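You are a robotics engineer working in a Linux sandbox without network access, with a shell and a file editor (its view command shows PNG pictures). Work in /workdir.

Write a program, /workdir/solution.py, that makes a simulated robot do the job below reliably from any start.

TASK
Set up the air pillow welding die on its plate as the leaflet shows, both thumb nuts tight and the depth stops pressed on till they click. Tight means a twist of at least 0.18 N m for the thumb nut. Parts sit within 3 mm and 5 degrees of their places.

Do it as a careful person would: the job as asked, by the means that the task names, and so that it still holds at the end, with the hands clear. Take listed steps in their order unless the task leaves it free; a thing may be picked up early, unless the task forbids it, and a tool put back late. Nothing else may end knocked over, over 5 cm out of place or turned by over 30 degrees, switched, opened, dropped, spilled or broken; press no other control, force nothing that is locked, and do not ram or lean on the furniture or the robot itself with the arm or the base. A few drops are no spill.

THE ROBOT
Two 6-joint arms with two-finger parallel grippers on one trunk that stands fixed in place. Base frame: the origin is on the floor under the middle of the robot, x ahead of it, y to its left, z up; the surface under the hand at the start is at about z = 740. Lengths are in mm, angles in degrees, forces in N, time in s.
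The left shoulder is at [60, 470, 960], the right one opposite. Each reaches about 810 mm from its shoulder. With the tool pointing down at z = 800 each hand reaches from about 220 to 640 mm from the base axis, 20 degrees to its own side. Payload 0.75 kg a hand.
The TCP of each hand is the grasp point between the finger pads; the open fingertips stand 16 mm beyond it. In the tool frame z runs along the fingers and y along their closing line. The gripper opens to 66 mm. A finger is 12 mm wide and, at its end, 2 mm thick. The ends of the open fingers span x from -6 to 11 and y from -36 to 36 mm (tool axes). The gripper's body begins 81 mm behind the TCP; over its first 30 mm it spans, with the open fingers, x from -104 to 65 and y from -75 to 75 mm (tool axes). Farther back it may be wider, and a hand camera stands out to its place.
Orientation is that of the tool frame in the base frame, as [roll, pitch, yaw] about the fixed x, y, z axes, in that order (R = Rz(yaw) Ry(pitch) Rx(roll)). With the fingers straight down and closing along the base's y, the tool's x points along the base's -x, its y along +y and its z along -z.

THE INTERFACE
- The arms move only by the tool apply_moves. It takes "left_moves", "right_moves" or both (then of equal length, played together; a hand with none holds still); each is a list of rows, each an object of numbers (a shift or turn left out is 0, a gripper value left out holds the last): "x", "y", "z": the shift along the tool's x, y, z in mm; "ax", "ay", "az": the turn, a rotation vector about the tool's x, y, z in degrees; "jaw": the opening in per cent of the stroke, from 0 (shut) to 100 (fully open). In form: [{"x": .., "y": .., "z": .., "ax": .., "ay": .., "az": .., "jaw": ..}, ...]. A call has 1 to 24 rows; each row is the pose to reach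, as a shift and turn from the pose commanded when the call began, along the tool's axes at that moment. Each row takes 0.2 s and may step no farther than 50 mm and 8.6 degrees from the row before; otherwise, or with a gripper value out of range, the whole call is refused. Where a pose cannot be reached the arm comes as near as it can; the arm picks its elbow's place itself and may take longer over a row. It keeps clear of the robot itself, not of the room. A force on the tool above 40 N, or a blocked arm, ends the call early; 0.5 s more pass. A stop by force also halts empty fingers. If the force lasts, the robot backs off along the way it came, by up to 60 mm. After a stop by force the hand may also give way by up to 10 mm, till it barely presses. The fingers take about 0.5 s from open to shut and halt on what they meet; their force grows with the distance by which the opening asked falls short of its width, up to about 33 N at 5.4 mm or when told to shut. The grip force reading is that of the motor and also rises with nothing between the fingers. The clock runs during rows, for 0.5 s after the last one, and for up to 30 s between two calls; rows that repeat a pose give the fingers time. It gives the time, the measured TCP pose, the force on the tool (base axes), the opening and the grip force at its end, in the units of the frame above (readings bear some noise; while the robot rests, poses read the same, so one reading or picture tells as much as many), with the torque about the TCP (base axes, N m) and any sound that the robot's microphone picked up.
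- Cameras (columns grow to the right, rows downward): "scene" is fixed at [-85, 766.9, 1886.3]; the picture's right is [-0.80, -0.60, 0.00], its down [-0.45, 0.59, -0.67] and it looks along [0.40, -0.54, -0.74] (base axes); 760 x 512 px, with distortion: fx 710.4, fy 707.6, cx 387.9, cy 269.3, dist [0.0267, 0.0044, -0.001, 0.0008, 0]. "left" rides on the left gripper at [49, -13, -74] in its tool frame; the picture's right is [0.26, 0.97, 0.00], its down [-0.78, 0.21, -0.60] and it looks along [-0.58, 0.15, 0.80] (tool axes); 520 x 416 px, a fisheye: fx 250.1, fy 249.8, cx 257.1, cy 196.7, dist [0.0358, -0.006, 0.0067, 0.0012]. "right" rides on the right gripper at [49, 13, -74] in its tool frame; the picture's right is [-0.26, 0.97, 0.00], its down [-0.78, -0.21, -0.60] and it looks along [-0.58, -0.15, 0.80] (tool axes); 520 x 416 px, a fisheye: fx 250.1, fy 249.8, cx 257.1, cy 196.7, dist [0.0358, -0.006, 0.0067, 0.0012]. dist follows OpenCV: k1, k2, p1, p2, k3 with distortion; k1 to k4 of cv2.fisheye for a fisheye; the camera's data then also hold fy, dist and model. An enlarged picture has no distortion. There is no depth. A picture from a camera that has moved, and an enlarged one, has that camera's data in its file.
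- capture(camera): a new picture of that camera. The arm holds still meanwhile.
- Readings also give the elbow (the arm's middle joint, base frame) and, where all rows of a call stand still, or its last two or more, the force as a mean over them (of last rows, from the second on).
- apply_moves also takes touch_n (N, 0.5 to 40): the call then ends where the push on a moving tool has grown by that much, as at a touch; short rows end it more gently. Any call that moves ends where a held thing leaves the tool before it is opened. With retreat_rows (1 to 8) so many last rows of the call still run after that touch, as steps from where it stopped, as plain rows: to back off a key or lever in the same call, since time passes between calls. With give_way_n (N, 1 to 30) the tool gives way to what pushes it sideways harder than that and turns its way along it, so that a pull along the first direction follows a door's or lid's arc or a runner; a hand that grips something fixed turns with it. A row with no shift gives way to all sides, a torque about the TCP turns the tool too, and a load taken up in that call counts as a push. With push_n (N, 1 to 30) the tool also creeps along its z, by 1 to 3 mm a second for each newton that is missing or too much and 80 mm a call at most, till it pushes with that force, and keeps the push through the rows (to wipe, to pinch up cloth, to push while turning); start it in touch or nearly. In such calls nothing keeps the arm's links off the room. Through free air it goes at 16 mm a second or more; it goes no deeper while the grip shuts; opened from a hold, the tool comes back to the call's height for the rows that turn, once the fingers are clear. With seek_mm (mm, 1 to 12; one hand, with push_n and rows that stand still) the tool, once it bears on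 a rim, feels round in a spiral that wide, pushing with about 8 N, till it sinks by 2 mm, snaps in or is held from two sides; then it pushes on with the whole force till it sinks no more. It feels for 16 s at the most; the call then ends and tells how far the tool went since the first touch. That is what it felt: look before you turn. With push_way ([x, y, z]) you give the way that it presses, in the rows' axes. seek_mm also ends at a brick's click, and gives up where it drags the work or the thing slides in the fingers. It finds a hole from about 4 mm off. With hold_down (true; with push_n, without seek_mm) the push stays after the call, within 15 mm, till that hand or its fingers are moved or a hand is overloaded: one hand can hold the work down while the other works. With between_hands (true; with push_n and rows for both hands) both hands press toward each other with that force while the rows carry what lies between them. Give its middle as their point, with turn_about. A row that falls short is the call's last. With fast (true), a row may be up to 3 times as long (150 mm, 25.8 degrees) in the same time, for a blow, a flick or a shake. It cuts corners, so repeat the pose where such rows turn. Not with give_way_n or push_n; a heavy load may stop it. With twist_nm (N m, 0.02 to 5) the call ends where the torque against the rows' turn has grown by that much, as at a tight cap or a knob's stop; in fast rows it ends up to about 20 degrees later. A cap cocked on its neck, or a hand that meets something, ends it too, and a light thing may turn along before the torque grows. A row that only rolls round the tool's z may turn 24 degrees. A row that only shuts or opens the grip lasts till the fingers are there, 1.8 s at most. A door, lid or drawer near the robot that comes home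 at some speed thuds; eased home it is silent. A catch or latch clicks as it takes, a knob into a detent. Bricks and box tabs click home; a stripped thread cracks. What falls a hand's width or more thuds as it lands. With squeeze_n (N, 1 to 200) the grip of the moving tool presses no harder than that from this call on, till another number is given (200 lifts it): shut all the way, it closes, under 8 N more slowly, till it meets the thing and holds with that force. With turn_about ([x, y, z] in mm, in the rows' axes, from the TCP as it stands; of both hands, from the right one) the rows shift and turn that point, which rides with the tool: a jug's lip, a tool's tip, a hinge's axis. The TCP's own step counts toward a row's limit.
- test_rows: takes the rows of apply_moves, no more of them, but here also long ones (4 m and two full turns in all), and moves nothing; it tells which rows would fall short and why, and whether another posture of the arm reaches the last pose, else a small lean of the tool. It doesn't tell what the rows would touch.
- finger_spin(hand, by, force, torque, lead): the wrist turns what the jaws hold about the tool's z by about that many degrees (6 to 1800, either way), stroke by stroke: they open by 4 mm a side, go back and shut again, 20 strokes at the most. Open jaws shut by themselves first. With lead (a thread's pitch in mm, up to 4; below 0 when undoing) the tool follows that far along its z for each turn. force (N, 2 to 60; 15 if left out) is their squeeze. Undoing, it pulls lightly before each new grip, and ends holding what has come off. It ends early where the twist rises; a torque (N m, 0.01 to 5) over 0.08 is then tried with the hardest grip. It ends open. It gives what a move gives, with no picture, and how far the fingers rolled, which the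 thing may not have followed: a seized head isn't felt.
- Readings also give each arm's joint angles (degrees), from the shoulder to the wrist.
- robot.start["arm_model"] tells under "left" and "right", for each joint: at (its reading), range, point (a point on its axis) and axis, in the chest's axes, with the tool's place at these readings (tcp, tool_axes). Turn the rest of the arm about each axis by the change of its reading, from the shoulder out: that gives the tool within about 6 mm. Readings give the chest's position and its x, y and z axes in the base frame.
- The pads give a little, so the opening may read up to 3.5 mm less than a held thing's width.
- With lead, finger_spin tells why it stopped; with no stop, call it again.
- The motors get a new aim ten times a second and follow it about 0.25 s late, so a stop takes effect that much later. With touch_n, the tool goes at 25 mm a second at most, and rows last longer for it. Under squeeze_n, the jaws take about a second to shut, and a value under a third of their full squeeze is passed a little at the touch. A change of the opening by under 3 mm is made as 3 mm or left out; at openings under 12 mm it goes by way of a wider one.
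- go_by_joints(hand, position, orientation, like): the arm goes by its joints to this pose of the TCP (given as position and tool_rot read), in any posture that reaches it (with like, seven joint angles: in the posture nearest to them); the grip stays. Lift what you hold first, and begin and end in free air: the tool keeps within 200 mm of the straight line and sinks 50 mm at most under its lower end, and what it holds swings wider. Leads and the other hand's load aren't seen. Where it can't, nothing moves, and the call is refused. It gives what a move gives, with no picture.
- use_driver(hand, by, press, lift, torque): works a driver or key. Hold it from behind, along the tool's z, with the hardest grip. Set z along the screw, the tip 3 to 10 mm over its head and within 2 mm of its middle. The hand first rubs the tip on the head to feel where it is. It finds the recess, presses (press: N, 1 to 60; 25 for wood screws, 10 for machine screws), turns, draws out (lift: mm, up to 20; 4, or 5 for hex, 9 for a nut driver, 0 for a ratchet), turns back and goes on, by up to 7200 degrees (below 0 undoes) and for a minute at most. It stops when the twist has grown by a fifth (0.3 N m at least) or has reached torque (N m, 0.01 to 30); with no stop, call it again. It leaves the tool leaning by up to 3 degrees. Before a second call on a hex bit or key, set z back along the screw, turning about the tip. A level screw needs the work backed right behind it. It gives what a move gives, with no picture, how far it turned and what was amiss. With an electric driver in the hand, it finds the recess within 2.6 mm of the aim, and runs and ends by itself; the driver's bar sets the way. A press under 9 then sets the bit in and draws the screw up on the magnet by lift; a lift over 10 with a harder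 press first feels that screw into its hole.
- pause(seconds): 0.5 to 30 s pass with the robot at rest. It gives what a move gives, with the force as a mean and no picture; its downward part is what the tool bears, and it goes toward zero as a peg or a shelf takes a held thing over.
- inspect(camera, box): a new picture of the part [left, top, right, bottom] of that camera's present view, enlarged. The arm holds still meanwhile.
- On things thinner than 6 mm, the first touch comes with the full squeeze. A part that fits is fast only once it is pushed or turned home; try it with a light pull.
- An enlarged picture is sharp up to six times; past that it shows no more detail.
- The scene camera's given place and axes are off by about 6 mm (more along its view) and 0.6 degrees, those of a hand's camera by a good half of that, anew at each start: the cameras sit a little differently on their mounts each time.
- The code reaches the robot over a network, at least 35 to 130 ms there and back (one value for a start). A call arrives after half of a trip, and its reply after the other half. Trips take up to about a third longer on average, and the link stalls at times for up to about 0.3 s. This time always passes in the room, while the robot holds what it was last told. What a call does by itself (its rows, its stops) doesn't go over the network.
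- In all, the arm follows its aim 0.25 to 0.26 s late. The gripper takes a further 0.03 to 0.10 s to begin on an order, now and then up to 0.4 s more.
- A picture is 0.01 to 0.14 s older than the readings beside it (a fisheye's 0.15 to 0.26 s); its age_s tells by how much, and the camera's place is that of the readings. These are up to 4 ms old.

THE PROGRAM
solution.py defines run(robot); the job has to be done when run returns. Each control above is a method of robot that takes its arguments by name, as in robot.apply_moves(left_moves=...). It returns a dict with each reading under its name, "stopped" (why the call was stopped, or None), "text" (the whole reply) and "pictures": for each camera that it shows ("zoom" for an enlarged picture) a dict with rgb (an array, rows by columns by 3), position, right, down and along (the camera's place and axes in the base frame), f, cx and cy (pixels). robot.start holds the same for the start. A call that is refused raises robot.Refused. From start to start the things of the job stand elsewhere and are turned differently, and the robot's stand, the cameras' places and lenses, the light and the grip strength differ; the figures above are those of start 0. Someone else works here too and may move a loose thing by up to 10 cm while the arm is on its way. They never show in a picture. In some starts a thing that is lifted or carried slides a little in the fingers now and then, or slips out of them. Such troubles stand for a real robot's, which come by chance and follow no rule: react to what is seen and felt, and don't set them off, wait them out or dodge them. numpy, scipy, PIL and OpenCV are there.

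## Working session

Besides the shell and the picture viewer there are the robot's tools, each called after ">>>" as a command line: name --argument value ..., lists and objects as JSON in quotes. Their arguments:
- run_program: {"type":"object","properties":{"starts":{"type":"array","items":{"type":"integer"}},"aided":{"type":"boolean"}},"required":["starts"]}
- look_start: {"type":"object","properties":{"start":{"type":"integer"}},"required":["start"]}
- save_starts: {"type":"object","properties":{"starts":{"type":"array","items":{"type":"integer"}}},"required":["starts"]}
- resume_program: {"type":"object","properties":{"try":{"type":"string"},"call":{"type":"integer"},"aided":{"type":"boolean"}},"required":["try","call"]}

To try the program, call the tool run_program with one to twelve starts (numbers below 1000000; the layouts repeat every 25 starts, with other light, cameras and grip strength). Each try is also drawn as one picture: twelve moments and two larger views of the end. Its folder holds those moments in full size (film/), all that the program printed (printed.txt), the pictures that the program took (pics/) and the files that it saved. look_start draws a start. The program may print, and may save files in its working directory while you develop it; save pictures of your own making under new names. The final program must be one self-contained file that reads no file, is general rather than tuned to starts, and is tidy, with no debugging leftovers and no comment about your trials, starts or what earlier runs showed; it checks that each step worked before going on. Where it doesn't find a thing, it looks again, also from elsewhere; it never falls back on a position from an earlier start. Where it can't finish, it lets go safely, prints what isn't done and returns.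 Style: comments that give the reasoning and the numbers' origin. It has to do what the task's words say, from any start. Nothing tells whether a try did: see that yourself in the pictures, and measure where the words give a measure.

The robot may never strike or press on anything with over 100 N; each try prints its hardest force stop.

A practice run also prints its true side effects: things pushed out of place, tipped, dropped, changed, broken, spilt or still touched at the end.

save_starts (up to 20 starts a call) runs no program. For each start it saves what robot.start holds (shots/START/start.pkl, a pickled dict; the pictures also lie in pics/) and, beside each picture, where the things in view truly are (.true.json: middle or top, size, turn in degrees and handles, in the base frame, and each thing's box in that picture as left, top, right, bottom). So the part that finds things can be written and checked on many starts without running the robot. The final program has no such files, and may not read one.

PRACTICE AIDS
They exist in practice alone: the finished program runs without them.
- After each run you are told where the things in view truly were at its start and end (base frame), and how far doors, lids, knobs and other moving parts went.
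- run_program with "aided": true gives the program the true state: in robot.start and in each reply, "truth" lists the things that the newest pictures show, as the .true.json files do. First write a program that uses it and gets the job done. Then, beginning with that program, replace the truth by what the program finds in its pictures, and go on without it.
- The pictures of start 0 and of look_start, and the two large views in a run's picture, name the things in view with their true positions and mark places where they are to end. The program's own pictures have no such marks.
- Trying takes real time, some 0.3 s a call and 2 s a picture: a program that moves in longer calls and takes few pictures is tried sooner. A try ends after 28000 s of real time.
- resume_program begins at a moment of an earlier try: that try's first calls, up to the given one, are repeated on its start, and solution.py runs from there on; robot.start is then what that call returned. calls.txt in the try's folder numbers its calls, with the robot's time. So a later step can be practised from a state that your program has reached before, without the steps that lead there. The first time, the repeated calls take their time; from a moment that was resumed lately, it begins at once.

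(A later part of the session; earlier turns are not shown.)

```bash
cd /workdir; cat src/job4.py
```

```text
# ---------------------------------------------------------------- handling
WORK = pose(p=(360, 0, TABLE))  # the plate's place while it is built on: both hands can stand upright over it here
NUT_START, PITCH = 7, 1.25  # a nut drops 4 mm onto its M8 stud and has the other 7 mm to be screwed
# How far a part may be from where it is expected in the fingers (mm, degrees): when they have just shut on it,
# and after a carry, in which it may have slid down.
TAKEN, CARRIED = [1.5, 0.6, 0.6, 0.8, 0.8, 3.0], [0.5, 0.4, 3.0, 1.2, 2.0, 1.5]


class Load:
    """A part in the fingers, with its pose in the tip frame."""
    def __init__(self, arm, kind, hold, T):
        self.arm, self.kind, self.hold, self.mass = arm, kind, hold, MASS[kind]
        self.T = self.taken = T
        corners = np.array([CLOUDS[kind].min(0), CLOUDS[kind].max(0)]) * [0.65, 0, 0]
        self.ends = corners if kind in ('long', 'short', 'bar') else np.zeros((1, 3))

    def shape(self):
        return [(SHAPES[self.kind], self.arm.tip @ self.T)]

    def tip_for(self, T):
        return T @ inv(self.T)

    def points(self):
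        return move(self.T, CLOUDS[self.kind][::8])

    def look(self):
        return [self.arm.look(), self.arm.look(move(self.arm.tip @ self.T, np.array([0, 0, 8])), 60)]


class Handler(Bench):
    """Takes parts, sets them down and puts them on the plate."""
    def take(self, part, carry):
        arm, hold, skew = self.arms[carry.hand], carry.hold, carry.take.skew
        part.T = spun(part.kind, carry.take.T, -skew)
        self.travel(arm, lifted(carry.take.T @ hold.T, HOVER))
        arm.jaws(max(opening(hold, skew), 40))
        planned, there = carry.take.T @ hold.T, self.measure(part, [arm.look()])
        self.loose.remove(part)
        if not there and not hold.rough:
            raise Trouble(f'a {part.kind} is not where it was')
        part.T = spun(part.kind, part.T, skew)
        tip = part.T @ hold.T
        if hold.rough:  # one picture tells little about how a part leans
            tip[:3, :3] = planned[:3, :3]
        arm.jaws(opening(hold, skew))
        arm.go(lifted(tip, 24))
        arm.step(lifted(tip, 18))
        arm.settle(lifted(tip, 18), 2.0, 3.0)
        arm.step(tip)
        arm.settle(tip, 1.2, 1.2, tries=1 if hold.rough else 4)  # in a rough hold the fingertips may stand on something
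        note('grasp', miss=arm.miss(tip), T=part.T, tip=arm.tip)  # dev
        held = inv(arm.tip) @ part.T
        held[1, 3] -= (inv(arm.tip) @ tip)[1, 3]  # the jaws centre the part between them
        arm.jaws(0)
        note('shut', width=arm.width, held=held, tip=arm.tip)  # dev
        if arm.width < 2.5 or abs(arm.width - hold.width + 0.8) > 3 and not hold.rough:
            hold.extra += 0.5
            raise Trouble(f'the fingers have missed a {part.kind}')
        load = Load(arm, part.kind, hold, held)
        if not hold.rough:
            self.see_load(load, load.look(), TAKEN)
        arm.load, load.taken = load, load.T
        arm.glide([(lifted(tip, HOVER), NO_FORCE)], 15)
        return load

    def see_load(self, load, views, sigma=CARRIED):
        """Measures how the part lies in the fingers."""
        tip = views[0].tip
        if load.kind in ('long', 'short'):  # seen end on, a rule shows neither its height nor its lean
            sigma = np.minimum(sigma, [9, 9, 0.3, 0.3, 9, 9])
        fit_from = lambda T, start=None: fit_pose(views, alone(load.kind), T, sigma, self.shapes(tip[:3, 3]), (10, 5, 3, 2), start)
        fit = fit_from(tip @ load.taken, tip @ load.T)
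        if fit.share < 0.6:  # it may have slid farther than one fit can follow
            slid = [fit_from(tip @ load.taken @ pose(p=(0, 0, -slide))) for slide in (3, 6, 9)]
            fit = max([fit] + [other for other in slid if other.share > fit.share + 0.1], key=lambda f: f.share)
        note('load', kind=load.kind, d=twist(inv(tip @ load.taken) @ fit.T), share=fit.share, count=fit.count, cov=fit.cov, width=load.arm.width)  # dev
        if fit.share < 0.25 or fit.count < 15:
            raise Trouble(f'a {load.kind} lies askew in the fingers')
        load.T = inv(tip) @ fit.T

    def release(self, arm):
        arm.load = None
        arm.go(arm.tip)  # takes the strain off the joints, or the hand would spring aside as it opens
        arm.jaws(max(arm.width + 7, 13))
        tip = arm.tip
        arm.step(raised(arm.hand, tip, 14))
        arm.go(raised(arm.hand, tip, HOVER))

    def set_down(self, load, T):
        arm, tip = load.arm, load.tip_for(T)
        self.travel(arm, lifted(tip, HOVER))
        arm.glide([(lifted(tip, 12), NO_FORCE)], 15)
        arm.glide([(tip, np.array([0, 0, -2]))])
        part = Part(load.kind, pose(p=np.r_[(arm.tip - tip)[:2, 3], 0]) @ T)
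        if abs(tip[2, 1]) > 0.6:
            self.press_upright(load)
        else:
            self.release(arm)
        if load.hold.rough:
            self.look_for(part)
        else:
            self.loose.append(part)

    def look_for(self, part):
        """Finds a part again close to where it was."""
        self.find_missing([arm.look() for arm in self.hover_over(move(part.T, CLOUDS[part.kind].mean(0)), 3, 110)])

    def press_upright(self, load):
        """Lets go of a part that leans on the edge of its base, with the hand's body just clear of the table.

        A rule is then still 14 degrees short of its balance. So the jaws are loosened first, and the upper
        fingertip presses its base on down.
        """
        arm, tip = load.arm, load.arm.tip
        out, up, arm.load = unit(-tip[:3, 2] * [1, 1, 0]), np.array([0, 0, 1]), None
        force = (4 + 2 * 9.81 * load.mass) * (0.3 * out - up)  # more sideways force would slide the part over the mat
        arm.glide([(tip, force)])
        arm.jaws(load.hold.width + 4.5)
        arm.glide([(pose(p=4 * out - 3 * up) @ tip, force)])
        note('ridge', trace=np.array([[(arm.tip - tip)[:3, 3] @ out, arm.tip[2, 3] - TABLE, arm.width]]), kind=load.kind, tip=tip, hand=arm.hand, tune=[])  # dev
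        tip = pose(p=18 * out + 4 * up) @ arm.tip
        arm.glide([(tip, NO_FORCE), (raised(arm.hand, pose(p=12 * out) @ tip, 40), NO_FORCE)], 8)

    def lower(self, load, seat, stages, turn):
        """Takes a part through the stages; returns how far it stays above the end of the last one that it came to."""
        arm, ends = load.arm, move(load.T, load.ends)
        for first, *steps in stages:
            tip = load.tip_for(seat @ first.T @ turn)
            if arm.miss(tip)[1] > 5:
                arm.glide([(tip, NO_FORCE)])
            arm.settle(tip, 1.2, 2, ends, tries=8)
            note('lined', d=twist(inv(tip @ load.T) @ arm.tip @ load.T))  # dev
            stops = [(load.tip_for(seat @ step.T @ turn), seat[:3, :3] @ step.force) for step in steps]
            arm.glide(stops)
            high = arm.miss(stops[-1][0], ends)[1]
            note('lower', kind=load.kind, p=twist(inv(seat) @ arm.tip @ load.T @ inv(turn)), high=high, force=self.rig.reading[arm.hand + '_wrist_force'])  # dev
            if high > 5:
                break
        return high

    def put_on(self, load, place, end):
        """Puts a part on its place, in the one of its like turns that the pose `end` has, and lets go of it."""
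        arm, seat = load.arm, lambda: self.cal.plate() @ place.T
        turn, stages = inv(seat()) @ end, way_in(place.kind, arm.hand, seat())
        start = lambda: lifted(load.tip_for(seat() @ stages[0][0].T @ turn), 2)
        self.travel(arm, lifted(load.tip_for(end), HOVER))
        arm.rest()
        if not self.see_plate([arm.look()], load.shape()):
            raise Trouble('the plate is not where it was')
        for aside in (0, 0, 1.5, -1.5):  # along the tool's x, where the camera tells least about the part in the fingers
            arm.go(start())
            arm.rest()
            views = load.look()
            self.see_plate(views, load.shape())
            self.see_load(load, views)
            # A part that has missed stands 8 mm too high or more; a nut or a stop, which is not pushed home yet, 4 mm.
            aim = pose(p=aside * unit(np.r_[arm.tip[:2, 0], 0])) @ seat()
            if self.lower(load, aim, stages, turn) < (2.5 if place.kind in ('nut', 'stop') else 5):
                place.seat = lifted(place.T, NUT_START * (place.kind == 'nut')) @ turn
                return self.release(arm)
            self.cal.loosen_plate(1, 0.3)
            rise = (start() @ load.T - arm.tip @ load.T)[2, 3]
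            arm.glide([(arm.tip, NO_FORCE), (lifted(arm.tip, rise), NO_FORCE)], 8)
        load.hold.extra += 0.5
        raise Trouble(f'a {place.kind} does not go in')

    def misfit(self, arm, place):
        """How far the part on a place is from its seat, as the hand over it sees it; None if it is not there."""
        seat = lambda: self.cal.plate() @ place.seat
        views = [arm.look(), arm.look(move(seat(), np.array([0, 0, 12])), 70)]
        self.see_plate(views)
        fit = fit_pose(views, alone(place.kind), seat(), [2, 2, 2, 2, 2, 3], self.shapes(seat()[:3, 3], place), (8, 4, 2, 2))
        note('seat', kind=place.kind, error=twist(inv(seat()) @ fit.T), share=fit.share, count=fit.count)  # dev
        return twist(inv(seat()) @ fit.T) if fit.share > 0.35 and fit.count > 20 else None

    def is_seated(self, arm, place):
        """Looks at a place from where the hand is and, if that leaves a doubt, from two more sides."""
        # The channel's walls mirror a rule, which then seems up to 4.5 mm too high; one that has missed is 8 mm too high.
        limits = [2.5, 2.5, 6, 7, 7, 5] if place.kind in ('corner', 'long', 'short') else [2.5, 2.5, 2.5, 4.5, 4.5, 180]
        arm.jaws(50)
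        for arm in chain([arm], self.hover_over((self.cal.plate() @ place.seat)[:3, 3], 2, 70)):
            error = self.misfit(arm, place)
            if error is not None and (np.abs(error) < limits).all():
                return True
        return False

    def hand_for(self, place):
        return self.arms['left' if (self.cal.plate() @ place.T)[1, 3] > 0 else 'right']

    def over_nut(self, arm, place, height, spin, aside=0.0):
        """The tip's pose round a nut at that height, with the wrist turned to `spin` and its axis `aside` mm off the stud."""
        q = arm.joints_for(lifted(self.cal.plate() @ place.T, height + 4.5) @ pose(tool(0, 0), (-TIP[0, 3], 0, 0)))
        return self.cal.tip(arm.hand, np.r_[q[:5], spin]) @ pose(p=(-aside, 0, 0))

    def grip_nut(self, arm, place, height, aside):
        arm.settle(self.over_nut(arm, place, height, arm.q[5], aside), 1.8, 2, tries=5)
        arm.jaws(0)
        if abs(arm.width - 24.5) > 3:
            if arm.width < 12:  # the bare stud is 8 mm thick
                place.seat = None
            raise Trouble('the fingers have missed a nut')

    def screw_down(self, place):
        """Runs a nut down its stud, stroke by stroke of the wrist, until it resists, and then tries how tight it is."""
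        arm = self.hand_for(place)
        back = 160 * SIDE[arm.hand]
        self.travel(arm, self.over_nut(arm, place, HOVER, back))
        arm.jaws(38)
        error = self.misfit(arm, place)
        height = np.clip(place.seat[2, 3] - place.T[2, 3] + (0 if error is None else error[2]), 0, NUT_START)
        arm.go(self.over_nut(arm, place, height + 18, back))
        arm.settle(self.over_nut(arm, place, height + 14, back), 2, 3)
        for _ in range(12):
            self.grip_nut(arm, place, height, 1)
            aim, before = arm.aim, arm.q[5]
            stopped = arm.roll(-back, twist_nm=0.15)['stopped']
            height = max(height - PITCH * abs(arm.q[5] - before) / 360, 0)
            place.seat = lifted(place.T, height)
            note('stroke', stopped=stopped, q=arm.q[5], height=height, m=self.rig.reading[arm.hand + '_moment'][2], w=arm.width)  # dev
            if stopped:
                arm.send(np.r_[aim[:5], arm.q[5]])  # a stop drops the aim that bears the arm's weight
            arm.jaws(38)
            if stopped and self.twist_taken(arm, place, height) > 0.24:  # a third more than asked, for the reading's noise
                arm.go(lifted(arm.tip, HOVER))
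                seat, place.seat = place.seat, place.T
                if self.is_seated(arm, place):
                    return
                place.seat = seat
                raise Trouble('a nut is stuck above its bar')
            arm.roll(back)
        raise Trouble('a nut does not get tight')

    def twist_taken(self, arm, place, height):
        """The twist that a nut stands, less the wrist's own friction; it is tried with up to 0.3 N m."""
        turn_on = lambda: arm.roll(arm.aim[5] - 4 * SIDE[arm.hand])[arm.hand + '_moment'][2]
        arm.roll(60 * SIDE[arm.hand])
        friction = np.mean([turn_on() for _ in range(4)][1:])
        self.grip_nut(arm, place, height, TIP[0, 3])
        felt = [turn_on() - friction]
        while len(felt) < 9 and (len(felt) < 2 or min(felt[-2:]) < 0.3):
            felt.append(turn_on() - friction)
        note('tighten', friction=friction, felt=felt, w=arm.width)  # dev
        arm.roll(arm.q[5])
        arm.jaws(38)
        return sorted(felt)[-2]

    def press_home(self, place):
        """Presses on a stop with the shut fingertips, harder and harder, until it is heard to snap in."""
        arm = self.hand_for(place)
        top = lambda azimuth: pose(tool(azimuth, 0), move(self.cal.plate() @ place.T, np.array([0, 0, 25])))
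        azimuth = min(range(0, 360, 15), key=lambda a: strain(self.cal.joints(arm.hand, top(a))) + abs(wrap(a - self.bearing(arm, place))) / 90)
        self.travel(arm, lifted(top(azimuth), 30))
        arm.jaws(50)
        self.see_plate([arm.look()])
        tip = top(azimuth)
        arm.jaws(0)
        arm.go(lifted(tip, 8))
        arm.settle(lifted(tip, 5), 1.2, 2)
        stopped = arm.glide([(tip, np.array([0, 0, -8]))])['stopped']
        there = abs(arm.miss(tip)[1]) < 5  # a pale stop hardly shows on the pale plate, but the fingertips feel it
        for force in range(12, 49 * there, 4):
            if stopped or self.rig.clicked or arm.miss(tip)[1] < -8:  # lower than that, the tips have slid off
                break
            stopped = arm.glide([(arm.tip, np.array([0, 0, -force]))], 8)['stopped']
            note('press', force=force, d=(arm.tip - tip)[:3, 3], f=self.rig.reading[arm.hand + '_wrist_force'], heard=self.rig.clicked)  # dev
        arm.glide([(arm.tip, NO_FORCE), (lifted(tip, 30), NO_FORCE)], 8)
        if not there:
            place.seat = None
            raise Trouble('a stop is not on its pin')
        if not self.rig.clicked:
            raise Trouble('a stop has not clicked')

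    def bearing(self, arm, place):
        x, y, _ = (self.cal.plate() @ place.T)[:3, 3] - SHOULDER[arm.hand]
        return np.degrees(np.arctan2(y, x))
```

```bash
cd /workdir; cat src/job5.py src/dev.py; cat mk.sh ln.py res.py t25.py
```

```text
# ---------------------------------------------------------------- the job
LEAN = 48  # degrees by which the hand can lean sideways with its fingertips on the mat


class Job(Handler):
    def squared(self):
        """The plate's pose, turned so that its x points away from the robot."""
        return self.cal.plate() @ pose(rz(180 * (abs(wrap(self.cal.x[32])) > 90)))

    def lane(self, margin):
        """The cells that the plate slides over between its own place and the place to work at."""
        mask = np.zeros(Relief.SIZE, np.uint8)
        corners = np.array([[i * (100 + margin), j * (172 + margin), 0] for i in (-1, 1) for j in (-1, 1)])
        cells = np.array(Relief.cells(np.vstack([move(T, corners) for T in (self.cal.plate(), self.home, WORK)])))
        cv2.fillConvexPoly(mask, cv2.convexHull(cells[::-1].T.astype(np.int32)), 1)
        return mask > 0

    def at_work(self):
        return np.linalg.norm(self.cal.plate()[:3, 3] - WORK[:3, 3]) < 25

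    def spots(self, kind, relief, rest, margin=20):
        """Poses on the bare mat with room for a part and the fingers, off the way that the plate has to come."""
        taken = (relief.top[24] > TABLE + 1) | ~self.free | self.lane(20) & (not self.at_work())
        room = cv2.distanceTransform((~taken).astype(np.uint8), cv2.DIST_L2, 3) * CELL
        half = move(rest, CLOUDS[kind])[:, 0].max()
        spine = np.linspace([-half, 0, 0], [half, 0, 0], 9)
        grid = [pose(rz(yaw), (x, y, TABLE)) for x in range(280, 680, 20) for y in range(-480, 481, 20)
                for yaw in range(0, LIKE_AFTER.get(kind, 1) if abs(rest[2, 2]) > 0.8 else 360, 45)]
        room = np.array([room[Relief.cells(move(T, spine))].min() for T in grid])
        return (np.array(grid) @ rest)[room > max(min(margin, room.max() - 10), 20)]

    def rest_of(self, kind, T, hold=None):
        """How to put down a part that is at T: the nearest way in which it can lie, or from a rough hold just as it is."""
        if hold and hold.rough or kind in FLANGES and not upright(T):
            return resting(kind, -T[2, :3])
        return min([np.eye(4)] + TOPPLED[kind], key=lambda rest: abs(rest[2, 2] - T[2, 2]))

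    def righted(self, kind, T):
        """How to put down a part that is at T, so that it stands up or gets nearer to that.

        A round part is turned up by a quarter turn in each carry. Any other is leant on the edge of its base.
        """
        if upright(T):
            return np.eye(4)
        if kind in FLANGES:
            return resting(kind, np.r_[-unit(T[2, :2]), -np.tan(np.radians(LEAN))])
        return TOPPLED[kind][0] if T[2, 2] < -0.8 else np.eye(4)

    def plan(self, part, place):
        """The next thing to do with a part that is to go to a place or, with no place, aside."""
        kind, best = part.kind, Way()
        planner = Planner(self.cal, self.relief(part), kind)
        if at_rest(kind, part.T):
            best = self.plan_carries(planner, part, place)
        if best.cost == np.inf:  # it leans on something, is hemmed in or lies very far out
            takes = planner.rough_takes(part.T)
            down = -part.T[2, :3] + [part.T[2, 2] < -0.9, 0, 0]  # one on its head is put down so that it falls on its side
            spots = self.spots(kind, planner.relief, resting(kind, down), 45)
            best = best_carry(takes, planner.anywhere(takes, spots, part.T[:3, 3]))
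            best.cost, best.seats = best.cost + 60, False
        return best

    def plan_carries(self, planner, part, place):
        """The first carry on the cheapest way, rated by the cost of all the way."""
        kind, relief, standing = part.kind, planner.relief, upright(part.T)
        grips = [(hand, hold) for hand in SIDE for hold in (HOLDS if standing else LYING_HOLDS)[kind]]
        takes = planner.takes(grips, part.T)
        if standing and place:
            puts = planner.seats(grips, self.cal.plate() @ place.T)
        else:
            puts = planner.anywhere(grips, self.spots(kind, relief, self.righted(kind, part.T)), part.T[:3, 3])
        best = best_carry(takes, puts)
        best.seats = bool(standing and place)
        spots = self.spots(kind, relief, self.rest_of(kind, part.T)) if best.cost > 3.5 and takes and puts else []
        if len(spots):
            detour = 2 + np.linalg.norm(spots[:, :3, 3] - part.T[:3, 3], axis=1) / 1000
            bounds = detour + planner.least(takes, spots) + planner.least(puts, spots)
            for i in np.argsort(bounds)[:40]:
                if bounds[i] >= best.cost:
                    break
                first = best_carry(takes, planner.at(takes, spots[i]))
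                first.cost += detour[i] + best_carry(planner.at(puts, spots[i]), puts).cost
                first.seats = False
                best = cheapest([best, first])
        best.cost += 30 * (not standing)
        return best

    def advance(self, parts, place=None):
        """Does the cheapest thing that brings one of the parts nearer to a place, or aside."""
        carry, part = min(((self.plan(part, place), part) for part in parts), key=lambda pair: pair[0].cost)
        if carry.cost == np.inf:
            raise Trouble(f'no {part.kind} can be got at')
        note('plan', kind=part.kind, cost=carry.cost, hand=carry.hand, tilt=carry.hold.tilt, skew=carry.take.skew, T=part.T, end=carry.end)  # dev
        if carry.seats:
            self.rig.clicked = False
            self.put_on(self.take(part, carry), place, carry.end)
            if place.kind != 'stop' and not self.is_seated(self.arms[carry.hand], place):
                place.seat = None
                raise Trouble(f'a {place.kind} does not sit in its place')
        else:
            self.set_down(self.take(part, carry), carry.end)

    def let_go(self):
        """Sets down what a hand holds, on a free spot of the mat, and lifts the hands clear."""
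        for arm in self.arms.values():
            if arm.load:
                kind, grip, relief = arm.load.kind, (arm.hand, arm.load.hold), self.relief()
                spots = self.spots(kind, relief, self.rest_of(kind, arm.tip @ arm.load.T, arm.load.hold))
                for way in Planner(self.cal, relief, kind).anywhere([grip], spots, arm.tip[:3, 3]).values():
                    arm.glide([(arm.tip, NO_FORCE), (raised(arm.hand, arm.tip, 35), NO_FORCE)], 8)
                    self.set_down(arm.load, way.T)
            if arm.load or arm.tip[2, 3] < TABLE + HOVER:
                self.release(arm)

    def clear_lane(self):
        lane = self.lane(10)
        for _ in range(8):
            parts = [p for p in self.loose if lane[Relief.cells(move(p.T, CLOUDS[p.kind]))].any()]
            if not parts:
                return
            self.advance(parts)
        raise Trouble('the way of the plate does not get clear')

    def reach_plate(self, contacts, opening):
        self.park()
        for hand, arm in self.arms.items():
            self.follow(arm, lifted(self.squared() @ contacts[hand], HOVER))
            arm.jaws(50)
            if not self.see_plate([arm.look()]):
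                raise Trouble('the plate is not where it was')
            arm.jaws(opening)
            tip = self.squared() @ contacts[hand]
            arm.go(lifted(tip, 14))
            arm.settle(lifted(tip, 10), 1.2, 2)
            arm.step(tip)
            arm.settle(tip, 2, 1, tries=3)

    def slide_plate(self, contacts, target):
        """Slides the plate with both hands, whose goals run 9 mm ahead of the one that lags.

        The arms give way by some 30 mm before the plate moves; small steps keep their height meanwhile.
        """
        start = self.squared()
        way = twist(inv(start) @ target)
        length, done = np.linalg.norm(way[:3]), 0.0
        for _ in range(int(length / 4) + 15):
            for hand, arm in self.arms.items():
                arm.step(start @ untwist(way * min(done + 9, length + 4) / length) @ contacts[hand])
            done = min((inv(start) @ arm.tip - contacts[hand])[:3, 3] @ way[:3] for hand, arm in self.arms.items()) / length
            note('drag', done=done, l=(inv(start) @ self.arms['left'].tip)[:3, 3], r=(inv(start) @ self.arms['right'].tip)[:3, 3], w=[a.width for a in self.arms.values()], f=[self.rig.reading[h + '_wrist_force'][0] for h in SIDE])  # dev
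            if done > length - 3:
                break
        for arm in self.arms.values():
            arm.go(arm.tip)
        self.cal.x[30:] += (twist(start @ untwist(way * done / length)) - twist(start))[[0, 1, 5]]
        self.cal.loosen_plate(10, 4)

    def leave_plate(self):
        for arm in self.arms.values():
            arm.go(lifted(arm.tip, HOVER))
            arm.jaws(66)
        if not all([self.see_plate([arm.look()]) for arm in self.arms.values()]):
            raise Trouble('the plate has not followed the hands')

    def fetch_plate(self):
        """Pinches the plate's near rim and draws the plate to where the hands can work on it."""
        if self.at_work():
            return
        self.clear_lane()
        contacts = {hand: stand(hand, -92, 115, 12, 90) for hand in SIDE}
        self.reach_plate(contacts, 28)
        for arm in self.arms.values():
            arm.jaws(0)
            if abs(arm.width - 16.5) > 3:
                raise Trouble("the fingers have missed the plate's rim")
        self.slide_plate(contacts, WORK)
        for arm in self.arms.values():
            arm.jaws(28)
        self.leave_plate()
        for hand, arm in self.arms.items():
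            for look in NEAR_LOOKS:
                self.travel(arm, stand(hand, *look))
                self.see_plate([arm.look()])
        if not self.at_work():
            raise Trouble('the plate is not within reach yet')

    def fill(self, place):
        """Brings a part to a place, over stops on the mat if no one hold serves all the way, and makes it fast."""
        self.fetch_plate()
        for carries in count():
            # What has fallen onto the plate or onto other parts is in the way, and is cleared first.
            parts = [p for p in self.loose if not at_rest(p.kind, p.T)] or [p for p in self.loose if p.kind == place.kind]
            if place.seat is not None:
                break
            if not parts or carries > 8:
                raise Trouble(f'a {place.kind} ' + ('gets no nearer to its place' if parts else 'is not to be found'))
            self.advance(parts, place)
        if place.kind == 'nut':
            self.screw_down(place)
        if place.kind == 'stop':
            self.press_home(place)
        place.done = True

    def insist(self, step, *arguments, tries=10):
        """Does a step; after any trouble it lets go, looks over the whole table again and starts the step anew."""
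        for attempt in range(tries):
            try:
                if attempt:
                    self.let_go()
                    checkpoint(self, f'r{SPY[0].n}')  # dev
                    self.survey()
                return step(*arguments)
            except Trouble as trouble:
                note('trouble', text=str(trouble))  # dev
                print(f'Trouble: {trouble}.')
        raise Trouble(f'{tries} tries have failed')

    def work(self):
        self.calibrate_cameras()
        self.insist(self.survey)
        checkpoint(self, 'survey')  # dev
        for place in self.places:
            self.insist(self.fill, place)
            checkpoint(self, f'p{self.places.index(place)}')  # dev


def run(robot):
    job = Job(robot)
    try:
        job.work()
    except Trouble as trouble:
        print(f'Giving up: {trouble}.')
    with suppress(Trouble):
        job.let_go()
        job.park()
    undone = [place.kind for place in job.places if not place.done]
    print('Not done: ' + ', '.join(undone) if undone else 'The die is set up.')

LOG=[]; SPY=[]
class Spy:
    def __init__(s,robot,n=0): s.robot=robot; s.start=robot.start; s.Refused=robot.Refused; s.n=n; LOG.append(('start',{},robot.start)); SPY.append(s)
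    def __getattr__(s,n):
        def f(**k):
            try: r=getattr(s.robot,n)(**k)
            except s.Refused as e: LOG.append(('refused',k,str(e))); raise
            s.n+=1; q=dict(r); q['n']=s.n
            if 'pictures' in q: q['pictures']={c:{a:(cv2.imencode('.png',b)[1] if a=='rgb' else b) for a,b in p.items()} for c,p in q['pictures'].items()}
            LOG.append((n,k,q)); return r
        return f
def note(tag,**k): k['call']=SPY[0].n if SPY else 0; LOG.append(('note',tag,k))
def freeze(job):
    import zlib
    rig=job.rig; keep=rig.robot,rig.reading,[a.lens for a in rig.arms.values()]
    rig.robot=None; rig.reading={k:v for k,v in rig.reading.items() if k not in('pictures','truth')}
    for a in rig.arms.values():
        if a.lens is not None: a.lens=dict(a.lens,rgb=np.zeros_like(a.lens['rgb']))
    import io
    class Pk(pickle.Pickler):
        def persistent_id(s,o): return o.__name__ if isinstance(o,type) and o.__module__==Spy.__module__ and globals().get(o.__name__) is o else None
    f=io.BytesIO(); Pk(f).dump(job)
    b=zlib.compress(f.getvalue()); rig.robot,rig.reading=keep[:2]
    for a,l in zip(rig.arms.values(),keep[2]): a.lens=l
    return b
def thaw(b,robot=None):
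    import zlib,io
    class U(pickle.Unpickler):
        def persistent_load(s,n): return globals()[n]
    job=U(io.BytesIO(zlib.decompress(b))).load(); job.rig.robot=robot
    return job
def checkpoint(job,name): note('ck',name=name,state=freeze(job))
whole_job=run
def run(robot):
    import traceback
    try: exp(Spy(robot,RESUME_CALL))
    except Exception: print(traceback.format_exc()[-900:])
    finally:
        b=pickle.dumps(LOG)
        for i in range(0,len(b),35000000): open(f'log.{i//35000000:02d}','wb').write(b[i:i+35000000])
RESUME_CALL=0; STATE=None
cd /workdir; cat src/kin.py src/vis.py src/core.py $(ls src/job*.py 2>/dev/null) src/dev.py ${1:-exp.py} > solution.py; python -c "import solution"
exec(open('devlib.py').read())
import sys
L=load(sys.argv[1]); tags=sys.argv[2].split(',') if len(sys.argv)>2 and sys.argv[2]!='-' else None
lo,hi=(int(sys.argv[3]),int(sys.argv[4])) if len(sys.argv)>4 else (0,1e9)
def fmt(v):
    if isinstance(v,np.ndarray) and v.shape==(4,4): return str(twist(v).round(1)).replace('  ',' ').replace('  ',' ')
    if isinstance(v,np.ndarray) and v.shape==(6,6): return str(np.sqrt(np.diag(v)).round(2))
    if isinstance(v,np.ndarray) and v.shape==(33,): return str(v[30:].round(1))
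    if isinstance(v,bytes): return ''
    if isinstance(v,(float,np.floating)): return '%.2f'%v
    if isinstance(v,(tuple,list)): return '('+' '.join(fmt(x) for x in v)+')'
    if isinstance(v,np.ndarray): return str(v.round(1)).replace('  ',' ').replace('  ',' ')
    return str(v)
for n,k,r in L:
    if n=='note' and lo<=r['call']<=hi and (k in tags if tags else k!='blob'): print(r['call'],k,' '.join(f'{a}={fmt(b)}' for a,b in r.items() if a!='call'))
    if n=='refused': print('REFUSED',r[:200])
    if n not in('note','refused','start') and r.get('stopped') and lo<=r['n']<=hi: print(r['n'],n,'STOPPED',r['stopped'])
"""usage: res.py run ckname [exp.py]  -> builds solution.py with embedded state; prints the call to resume at"""
import sys,pickle,glob,base64,os
run,name=sys.argv[1:3]; d=f'/workdir/runs/{run}'
L=pickle.loads(b''.join(open(f,'rb').read() for f in sorted(glob.glob(d+'/log.*')))); ck=[r for n,k,r in L if n=='note' and k=='ck' and r['name']==name][-1]
src=open(sys.argv[3] if len(sys.argv)>3 else '/workdir/exp.py').read()
open('/workdir/_r.py','w').write(f"\nimport base64\nRESUME_CALL={ck['call']}; STATE=base64.b64decode({base64.b64encode(ck['state'])!r})\n"+src)
os.system('sh /workdir/mk.sh _r.py'); print(os.path.basename(d),ck['call'],len(ck['state']))
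exec(open('devlib.py').read())
L=load(sys.argv[1]); want=None if len(sys.argv)<4 else list(map(int,sys.argv[3].split(',')))
ims=[]
for n,k,r in L:
    if n in('capture','inspect') and (r['n'] in want if want else sys.argv[2] in(n,'all')):
        im=np.ascontiguousarray(pic(r)['rgb'][:,:,::-1]); im=cv2.resize(im,None,fx=416/im.shape[0],fy=416/im.shape[0]); cv2.putText(im,str(r['n']),(5,20),0,.6,(0,255,255),2); ims.append(im)
grid(ims[-12:],3)
```

```bash
cd /workdir; cat devlib.py; cat t39.py; python t39.py 039 | cut -c1-220
```

```text
import sys,json,glob,time
for _f in ['kin','vis','core']+sorted(f.split('/')[-1][:-3] for f in glob.glob('/workdir/src/job*.py'))+['dev']: exec(compile(open(f'/workdir/src/{_f}.py').read(),_f,'exec'))
np.set_printoptions(suppress=True,linewidth=200,precision=2)
def loadpic(p):
    c=json.load(open(p[:-4]+'.json')); c['rgb']=cv2.imread(p)[:,:,::-1]; return c
def draw(view,P,sc=1,col=(0,0,255),im=None):
    if im is None: im=cv2.resize(np.clip(view.rgb[:,:,::-1],0,255).astype(np.uint8),None,fx=sc,fy=sc,interpolation=cv2.INTER_CUBIC)
    for u in (view.project(P)+.5)*sc-.5: cv2.circle(im,(int(round(u[0]*8)),int(round(u[1]*8))),6,col,-1,cv2.LINE_AA,3)
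    return im
def grid(ims,n,out='/workdir/pics/a.png'):
    h=max(i.shape[0] for i in ims); w=max(i.shape[1] for i in ims)
    ims=[np.pad(i,((0,h-i.shape[0]),(0,w-i.shape[1]),(0,0))) for i in ims]
    while len(ims)%n: ims.append(np.zeros_like(ims[0]))
    cv2.imwrite(out,np.vstack([np.hstack(ims[i:i+n]) for i in range(0,len(ims),n)]))
def pics(L,tag=None,hand=None):
    out=[];t=None
    for i,(n,k,r,c) in enumerate(L):
        if n=='mark': t=k; continue
        if 'left_position' in r: last=r
        if n in('capture','inspect') and (tag is None or t==tag) and (hand is None or k['camera']==hand):
            out.append((k['camera'],list(r['pictures'].values())[0],last,i))
    return out
def fingers_at(T,width):
    return [(FINGERS[s],T@pose(p=(3.6,s*width/2,16))) for s in (-1,1)]
def show(fit,k=0,sc=2):
    view,Q,uv,n=fit.seen[k]
    im=cv2.resize(np.clip(view.rgb[:,:,::-1],0,255).astype(np.uint8),None,fx=sc,fy=sc,interpolation=cv2.INTER_CUBIC)
    at=view.project(move(fit.T,Q)); r=((at-uv)*n).sum(1)
    for a,u,e in zip(at,uv,r):
        cv2.circle(im,tuple(np.round(((a+.5)*sc-.5)*8).astype(int)),8,(0,255,255) if abs(e)<0.7 else (0,0,255),-1,cv2.LINE_AA,3)
    return im
def load(run):
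    d=glob.glob(f'/workdir/runs/{run}*')[0] if '_' not in run else f'/workdir/runs/{run}'
    L=pickle.loads(b''.join(open(f,'rb').read() for f in sorted(glob.glob(d+'/log.*'))))
    for n,k,r in L:
        if n not in('note','refused','start'):
            for p in r.get('pictures',{}).values(): p['png']=p['rgb']
    return L
def pic(r):
    p=dict(list(r['pictures'].values())[0]); p['rgb']=cv2.imdecode(p['png'],1); return p
def notes(L,tag): return [r for n,k,r in L if n=='note' and k==tag]
def replay_views(L,x=None):
    """all hand views with final calibration"""
    class R: start=L[0][2]
    rig=Rig(R); V=[]; rig.cal.x=x; mats={}
    for i,(n,k,r) in enumerate(L):
        if n in('note','refused'): continue
        if 'left_position' in r: rig.reading=r
        if n in('capture','inspect') and k['camera'] in SIDE:
            h=k['camera']; p=pic(r)
            if n=='capture':
                m=table_colour(p['rgb']); mats[h]=mats[h] if m is None else m
            v=View(p,mat=mats[h]); v.hand=h; v.width=rig.arms[h].width; v.q=rig.arms[h].joints_at(v.given@inv(rig.cal.mount[h])); v.i=i; v.n=r['n']; v.truth=r.get('truth')
            V.append(rig.place(v))
    return rig,V
def views_of(L,job):
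    """all hand views of a log, under the calibration of a (thawed) job"""
    rig=job.rig; V=[]; mats={h:a.mat for h,a in rig.arms.items()}; last=None
    for i,(n,k,r) in enumerate(L):
        if n=='note': last=(k,r)
        if n in('note','refused'): continue
        if 'left_position' in r: rig.reading=r
        if n in('capture','inspect') and k['camera'] in SIDE:
            h=k['camera']; p=pic(r)
            if n=='capture':
                m=table_colour(p['rgb']); mats[h]=mats[h] if m is None else m
            v=View(p,mat=mats[h]); v.hand=h; v.width=rig.arms[h].width; v.q=rig.arms[h].joints_at(v.given@inv(rig.cal.mount[h])); v.n=r['n']; v.truth=r.get('truth'); v.note=last
            V.append(rig.place(v))
    return V
def state(run,name): return thaw([k for k in notes(load(run),'ck') if k['name']==name][-1]['state'])
exec(open('devlib.py').read())
for d in sorted(glob.glob('runs/'+sys.argv[1]+'*')):
    L=load(d.split('/')[1]); last=None; wait=0
    for n,k,r in L:
        if n not in('note','refused','start') and 'left_position' in r: last=r
        if n=='note' and k=='plan': plan=r
        if n=='note' and k=='trouble':
            if r['text'].startswith(('no ','a pose')) or 'not to be found' in r['text'] or 'on its pin' in r['text']: continue
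            print(d[5:],r['call'],r['text'],'| from',plan.get('T',np.eye(4))[:2,3].round(),plan['hand'],'tilt',plan.get('tilt'),'hand at',last[plan['hand']+'_position']); wait=1
        if wait and n=='note' and k=='close': print('     close',r['colour'],r['at'],r['found'][0],round(r['found'][1],2),None if r.get('T') is None else (r['T'][:3,3].round(),r['T'][:3,2].round(2)))
        if n=='note' and k=='plan': wait=0
039_start26 575 a short has slipped out of the fingers | from [ 613. -223.] right tilt 8 hand at [546.0, -167.9, 834.4]
     close brass [ 574.53 -170.9   740.  ] short 0.85 (array([ 576., -187.,  749.]), array([-0.17,  0.97, -0.19]))
039_start30 615 a ring is not where it was | from [569. 431.] left tilt 0 hand at [570.2, 434.5, 818.1]
     close brass [537. 473. 740.] ring 0.94 (array([535., 470., 740.]), array([-0.,  0.,  1.]))
039_start33 519 a long does not go in | from [488. 286.] left tilt -8 hand at [427.8, -5.2, 825.0]
039_start33 685 a long does not sit in its place | from [553. 226.] left tilt 8 hand at [412.5, 4.4, 839.5]
     close brass [450.  33. 758.] long 0.76 (array([463.,  33., 758.]), array([-1.  ,  0.02,  0.06]))
039_start33 769 a long has slipped out of the fingers | from [463.  33.] left tilt -11 hand at [460.4, 200.5, 844.5]
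     close brass [489. 142. 740.] long 0.88 (array([471., 142., 749.]), array([ 0.98,  0.01, -0.19]))
039_start34 835 a nut is not where it was | from [630. 324.] left tilt -8 hand at [626.6, 334.3, 812.5]
     close red [539. 296. 740.] nut 1.0 (array([537., 296., 741.]), array([0., 0., 1.]))
039_start34 952 a nut does not sit in its place | from [537. 296.] left tilt -8 hand at [367.5, 58.1, 859.7]
     close red [347.  60. 758.] nut 0.92 (array([353.,  58., 779.]), array([-0.95,  0.31,  0.01]))
039_start37 362 a corner has slipped out of the fingers | from [ 591. -437.] right tilt 0 hand at [580.4, -438.3, 832.4]
     close brass [ 589. -435.  740.] corner 0.8 (array([ 588., -434.,  739.]), array([0., 0., 1.]))
039_start37 545 a long has slipped out of the fingers | from [567. 293.] left tilt 0 hand at [568.1, 294.6, 833.2]
     close brass [572. 294. 740.] long 0.91 (array([570., 294., 740.]), array([-0., -0.,  1.]))
039_start37 711 a long does not go in | from [570. 294.] left tilt 0 hand at [271.4, -3.0, 820.0]
039_start37 862 a long does not go in | from [323. 222.] left tilt 8 hand at [268.6, -1.6, 821.3]
039_start37 988 a short has slipped out of the fingers | from [ 690. -219.] right tilt 38 hand at [589.4, -92.1, 810.8]
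     close brass [ 636.92 -146.7   740.  ] short 0.77 (array([ 624., -133.,  749.]), array([ 0.68, -0.71, -0.19]))
039_start37 1539 a nut is not where it was | from [ 695. -275.] right tilt 24 hand at [686.3, -271.5, 816.5]
     close red [ 626. -271.  740.] nut 0.71 (array([ 624., -269.,  739.]), array([-0.,  0.,  1.]))
039_start38 617 a short has slipped out of the fingers | from [ 543. -231.] right tilt 0 hand at [546.0, -217.9, 829.0]
     close brass [ 546.49 -227.86  740.  ] short 0.88 (array([ 545., -227.,  739.]), array([0., 0., 1.]))
039_start38 734 a ring has slipped out of the fingers | from [634. 423.] left tilt -8 hand at [625.8, 431.9, 814.7]
     close brass [717.51 489.87 740.  ] ring 0.94 (array([709., 487., 741.]), array([0., 0., 1.]))
039_start39 596 a ring is not where it was | from [627. 439.] left tilt 0 hand at [623.1, 442.9, 819.7]
     close brass [602. 393. 740.] ring 0.91 (array([598., 393., 739.]), array([-0., -0.,  1.]))
039_start42 325 a corner is not where it was | from [365. 253.] left tilt 0 hand at [364.9, 254.8, 829.8]
     close brass [390.63 308.84 740.  ] corner 0.82 (array([390., 308., 740.]), array([ 0., -0.,  1.]))
039_start42 608 a short has slipped out of the fingers | from [519.  -0.] left tilt -32 hand at [522.0, 14.0, 825.2]
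     close brass [493.88  -3.   740.  ] short 0.98 (array([509.,  -4., 750.]), array([-0.98,  0.03, -0.19]))
039_start42 1013 a bar has slipped out of the fingers | from [ 488. -330.] right tilt 8 hand at [495.7, -320.6, 817.6]
     close blue [ 487.09 -326.24  740.  ] bar 0.86 (array([ 486., -325.,  739.]), array([-0., -0.,  1.]))
039_start44 297 the fingers have missed a corner | from [489. 362.] left tilt 0 hand at [494.7, 363.9, 773.9]
     close brass [578.5 338.5 740. ] corner 0.81 (array([576., 337., 740.]), array([0., 0., 1.]))
039_start44 824 a bar has slipped out of the fingers | from [ 505. -260.] right tilt 8 hand at [510.0, -255.0, 817.8]
     close blue [ 505.07 -265.17  740.  ] bar 0.98 (array([ 504., -264.,  740.]), array([-0.  , -0.05,  1.  ]))
```

```bash
cd /workdir; python ln.py 039_start30 spot,trouble,plan,close,plate 380 900 | grep -v "REFUSED\|STOPPED" | cut -c1-200 | grep -v "kind=\(nut\|stop\|button\|ring\)" | head -120
```

```text
386 plate share=0.99 count=93 x=[357.6  -0.3   0.4]
390 plate share=0.82 count=94 x=[357.5  -0.3   0.4]
399 plate share=0.99 count=230 x=[357.5  -0.3   0.4]
399 plan kind=corner cost=0.23 hand=right tilt=0 skew=0 T=[ 478.5 -409.1 740.1 0.  0. -116.9] end=[ 424.3 -120.8 750.  0.  0. -89.6]
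402 spot kind=corner T0=[ 478.5 -409.1 740.1 0.  0. -116.9] T=[ 477.3 -407.8 739.9 0.  0. -115.8] share=0.87 count=53
415 plate share=0.92 count=109 x=[357.5  -0.2   0.4]
419 plate share=0.87 count=117 x=[357.4  -0.2   0.4]
430 plate share=0.85 count=145 x=[357.4  -0.1   0.4]
430 plan kind=long cost=0.62 hand=left tilt=-8 skew=0 T=[547.5 294.4 741.1 0.1 -0.1 2.3] end=[432.4 0.4 750. 0. 0. 90.4]
434 spot kind=long T0=[547.5 294.4 741.1 0.1 -0.1 2.3] T=[548.1 294.6 740.9 0.1 -0.1 2.1] share=0.99 count=137
450 plate share=0.94 count=126 x=[357.6  -0.3   0.3]
454 plate share=0.92 count=196 x=[357.7  -0.4   0.3]
467 plate share=0.88 count=412 x=[357.7  -0.5   0.3]
467 plan kind=long cost=0.29 hand=left tilt=0 skew=0 T=[520.5 231.1 741.1 -0.1 0.2 172.8] end=[282.7 -0.8 750. 0. 0. -89.7]
470 spot kind=long T0=[520.5 231.1 741.1 -0.1 -0.1 -7.2] T=[520.9 231.3 740.9 -0.1 -0.1 -7.5] share=1.00 count=130
485 plate share=0.99 count=139 x=[357.7  -0.6   0.3]
489 plate share=0.82 count=184 x=[357.7  -0.7   0.3]
505 plate share=0.88 count=319 x=[357.8  -0.7   0.3]
505 plan kind=short cost=14.01 hand=right tilt=-32 skew=0 T=[ 398.7 -219.8 740.  0.  0.  0. ] end=[520. 0. 740. -0. -0. -90.]
509 spot kind=short T0=[ 398.7 -219.8 740.  0.  0.  0. ] T=[ 398.2 -222.2 739.8 -0. -0.  0.1] share=0.97 count=122
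531 plan kind=short cost=5.98 hand=left tilt=-32 skew=0 T=[519.5 -0.6 740. -0. -0. -90. ] end=[357.2 129.3 750. 0. 0. 0.3]
535 spot kind=short T0=[519.5 -0.6 740. 0. 0. 90. ] T=[520.1 -1.5 739.8 0. 0. 90.2] share=0.98 count=87
552 plate share=0.94 count=212 x=[357.8  -0.6   0.3]
556 plate share=0.91 count=333 x=[357.8  -0.6   0.3]
572 plate share=0.88 count=410 x=[357.7  -0.5   0.3]
572 plan kind=short cost=0.29 hand=right tilt=0 skew=0 T=[ 563.1 -226.4 739.4 -0.1 -0.  9.6] end=[ 358.4 -130.5 750.  0.  0.  0.3]
576 spot kind=short T0=[ 563.1 -226.4 739.4 -0.1 -0.  9.6] T=[ 562.8 -226.3 739.2 -0.  0. 10.5] share=0.91 count=116
593 plate share=0.98 count=132 x=[357.7  -0.5   0.3]
597 plate share=0.99 count=182 x=[357.7  -0.4   0.3]
611 plate share=0.97 count=227 x=[357.7  -0.4   0.3]
615 trouble text=a ring is not where it was
619 plate share=0.94 count=308 x=[357.5  -0.4   0.2]
621 plate share=0.98 count=293 x=[357.6  -0.5   0.2]
623 plate share=0.99 count=318 x=[357.6  -0.6   0.2]
649 plate share=0.98 count=287 x=[357.6  -0.8   0.2]
651 plate share=0.97 count=287 x=[357.6  -0.9   0.2]
653 plate share=0.99 count=319 x=[357.6  -0.8   0.2]
676 spot kind=bar T0=[ 510.4 -357.4 739.5 -0.1 0. 176.8] T=[ 509.9 -357.7 738.9 -0.1 0. 176.6] share=0.76 count=161
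676 spot kind=bar T0=[ 466.2 -290.6 738.6 0.1 0. 179.8] T=[ 466. -291.1 737.  0.1 0. 179.8] share=0.80 count=165
685 close colour=brass height=4 at=[537. 473. 740.] n=191 rested=(ring 0.94 232) found=(ring 0.94 232) T=[534.8 470.4 739.8 -0. 0. 88. ] blob={'colour': 'brass', 'middle': array([537., 473., 740.]), '
703 plate share=0.98 count=238 x=[357.6  -0.7   0.2]
707 plate share=0.91 count=172 x=[357.7  -0.6   0.2]
720 plate share=0.98 count=197 x=[357.7  -0.6   0.2]
737 plate share=0.98 count=230 x=[357.7  -0.6   0.2]
741 plate share=0.94 count=227 x=[357.7  -0.7   0.2]
750 plate share=0.87 count=286 x=[357.7  -0.7   0.2]
771 plate share=0.75 count=154 x=[357.8  -0.4   0.2]
775 plate share=0.92 count=131 x=[357.8  -0.3   0.2]
784 plate share=0.93 count=341 x=[357.9  -0.2   0.2]
828 plate share=0.99 count=162 x=[357.9  -0.1   0.2]
832 plate share=0.91 count=110 x=[357.9  -0.2   0.2]
841 plate share=0.97 count=198 x=[357.9  -0.1   0.2]
841 plan kind=bar cost=1.59 hand=right tilt=8 skew=0 T=[ 509.9 -357.7 738.9 -0.1 0. 176.6] end=[357.7 54.9 758. 0. 0. 0.2]
845 spot kind=bar T0=[ 509.9 -357.7 738.9 -0. -0.1 -3.4] T=[ 510.5 -355.7 738.8 -0.1 -0.2 -3.1] share=1.00 count=137
858 plate share=0.94 count=167 x=[357.9   0.    0.2]
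862 plate share=0.89 count=125 x=[357.9   0.    0.3]
874 plate share=0.90 count=190 x=[358.    0.1   0.3]
874 trouble text=no bar can be got at
878 plate share=0.97 count=264 x=[357.5   0.1   0.2]
880 plate share=0.98 count=237 x=[357.7  -0.1   0.2]
882 plate share=0.98 count=272 x=[357.8  -0.    0.2]
```

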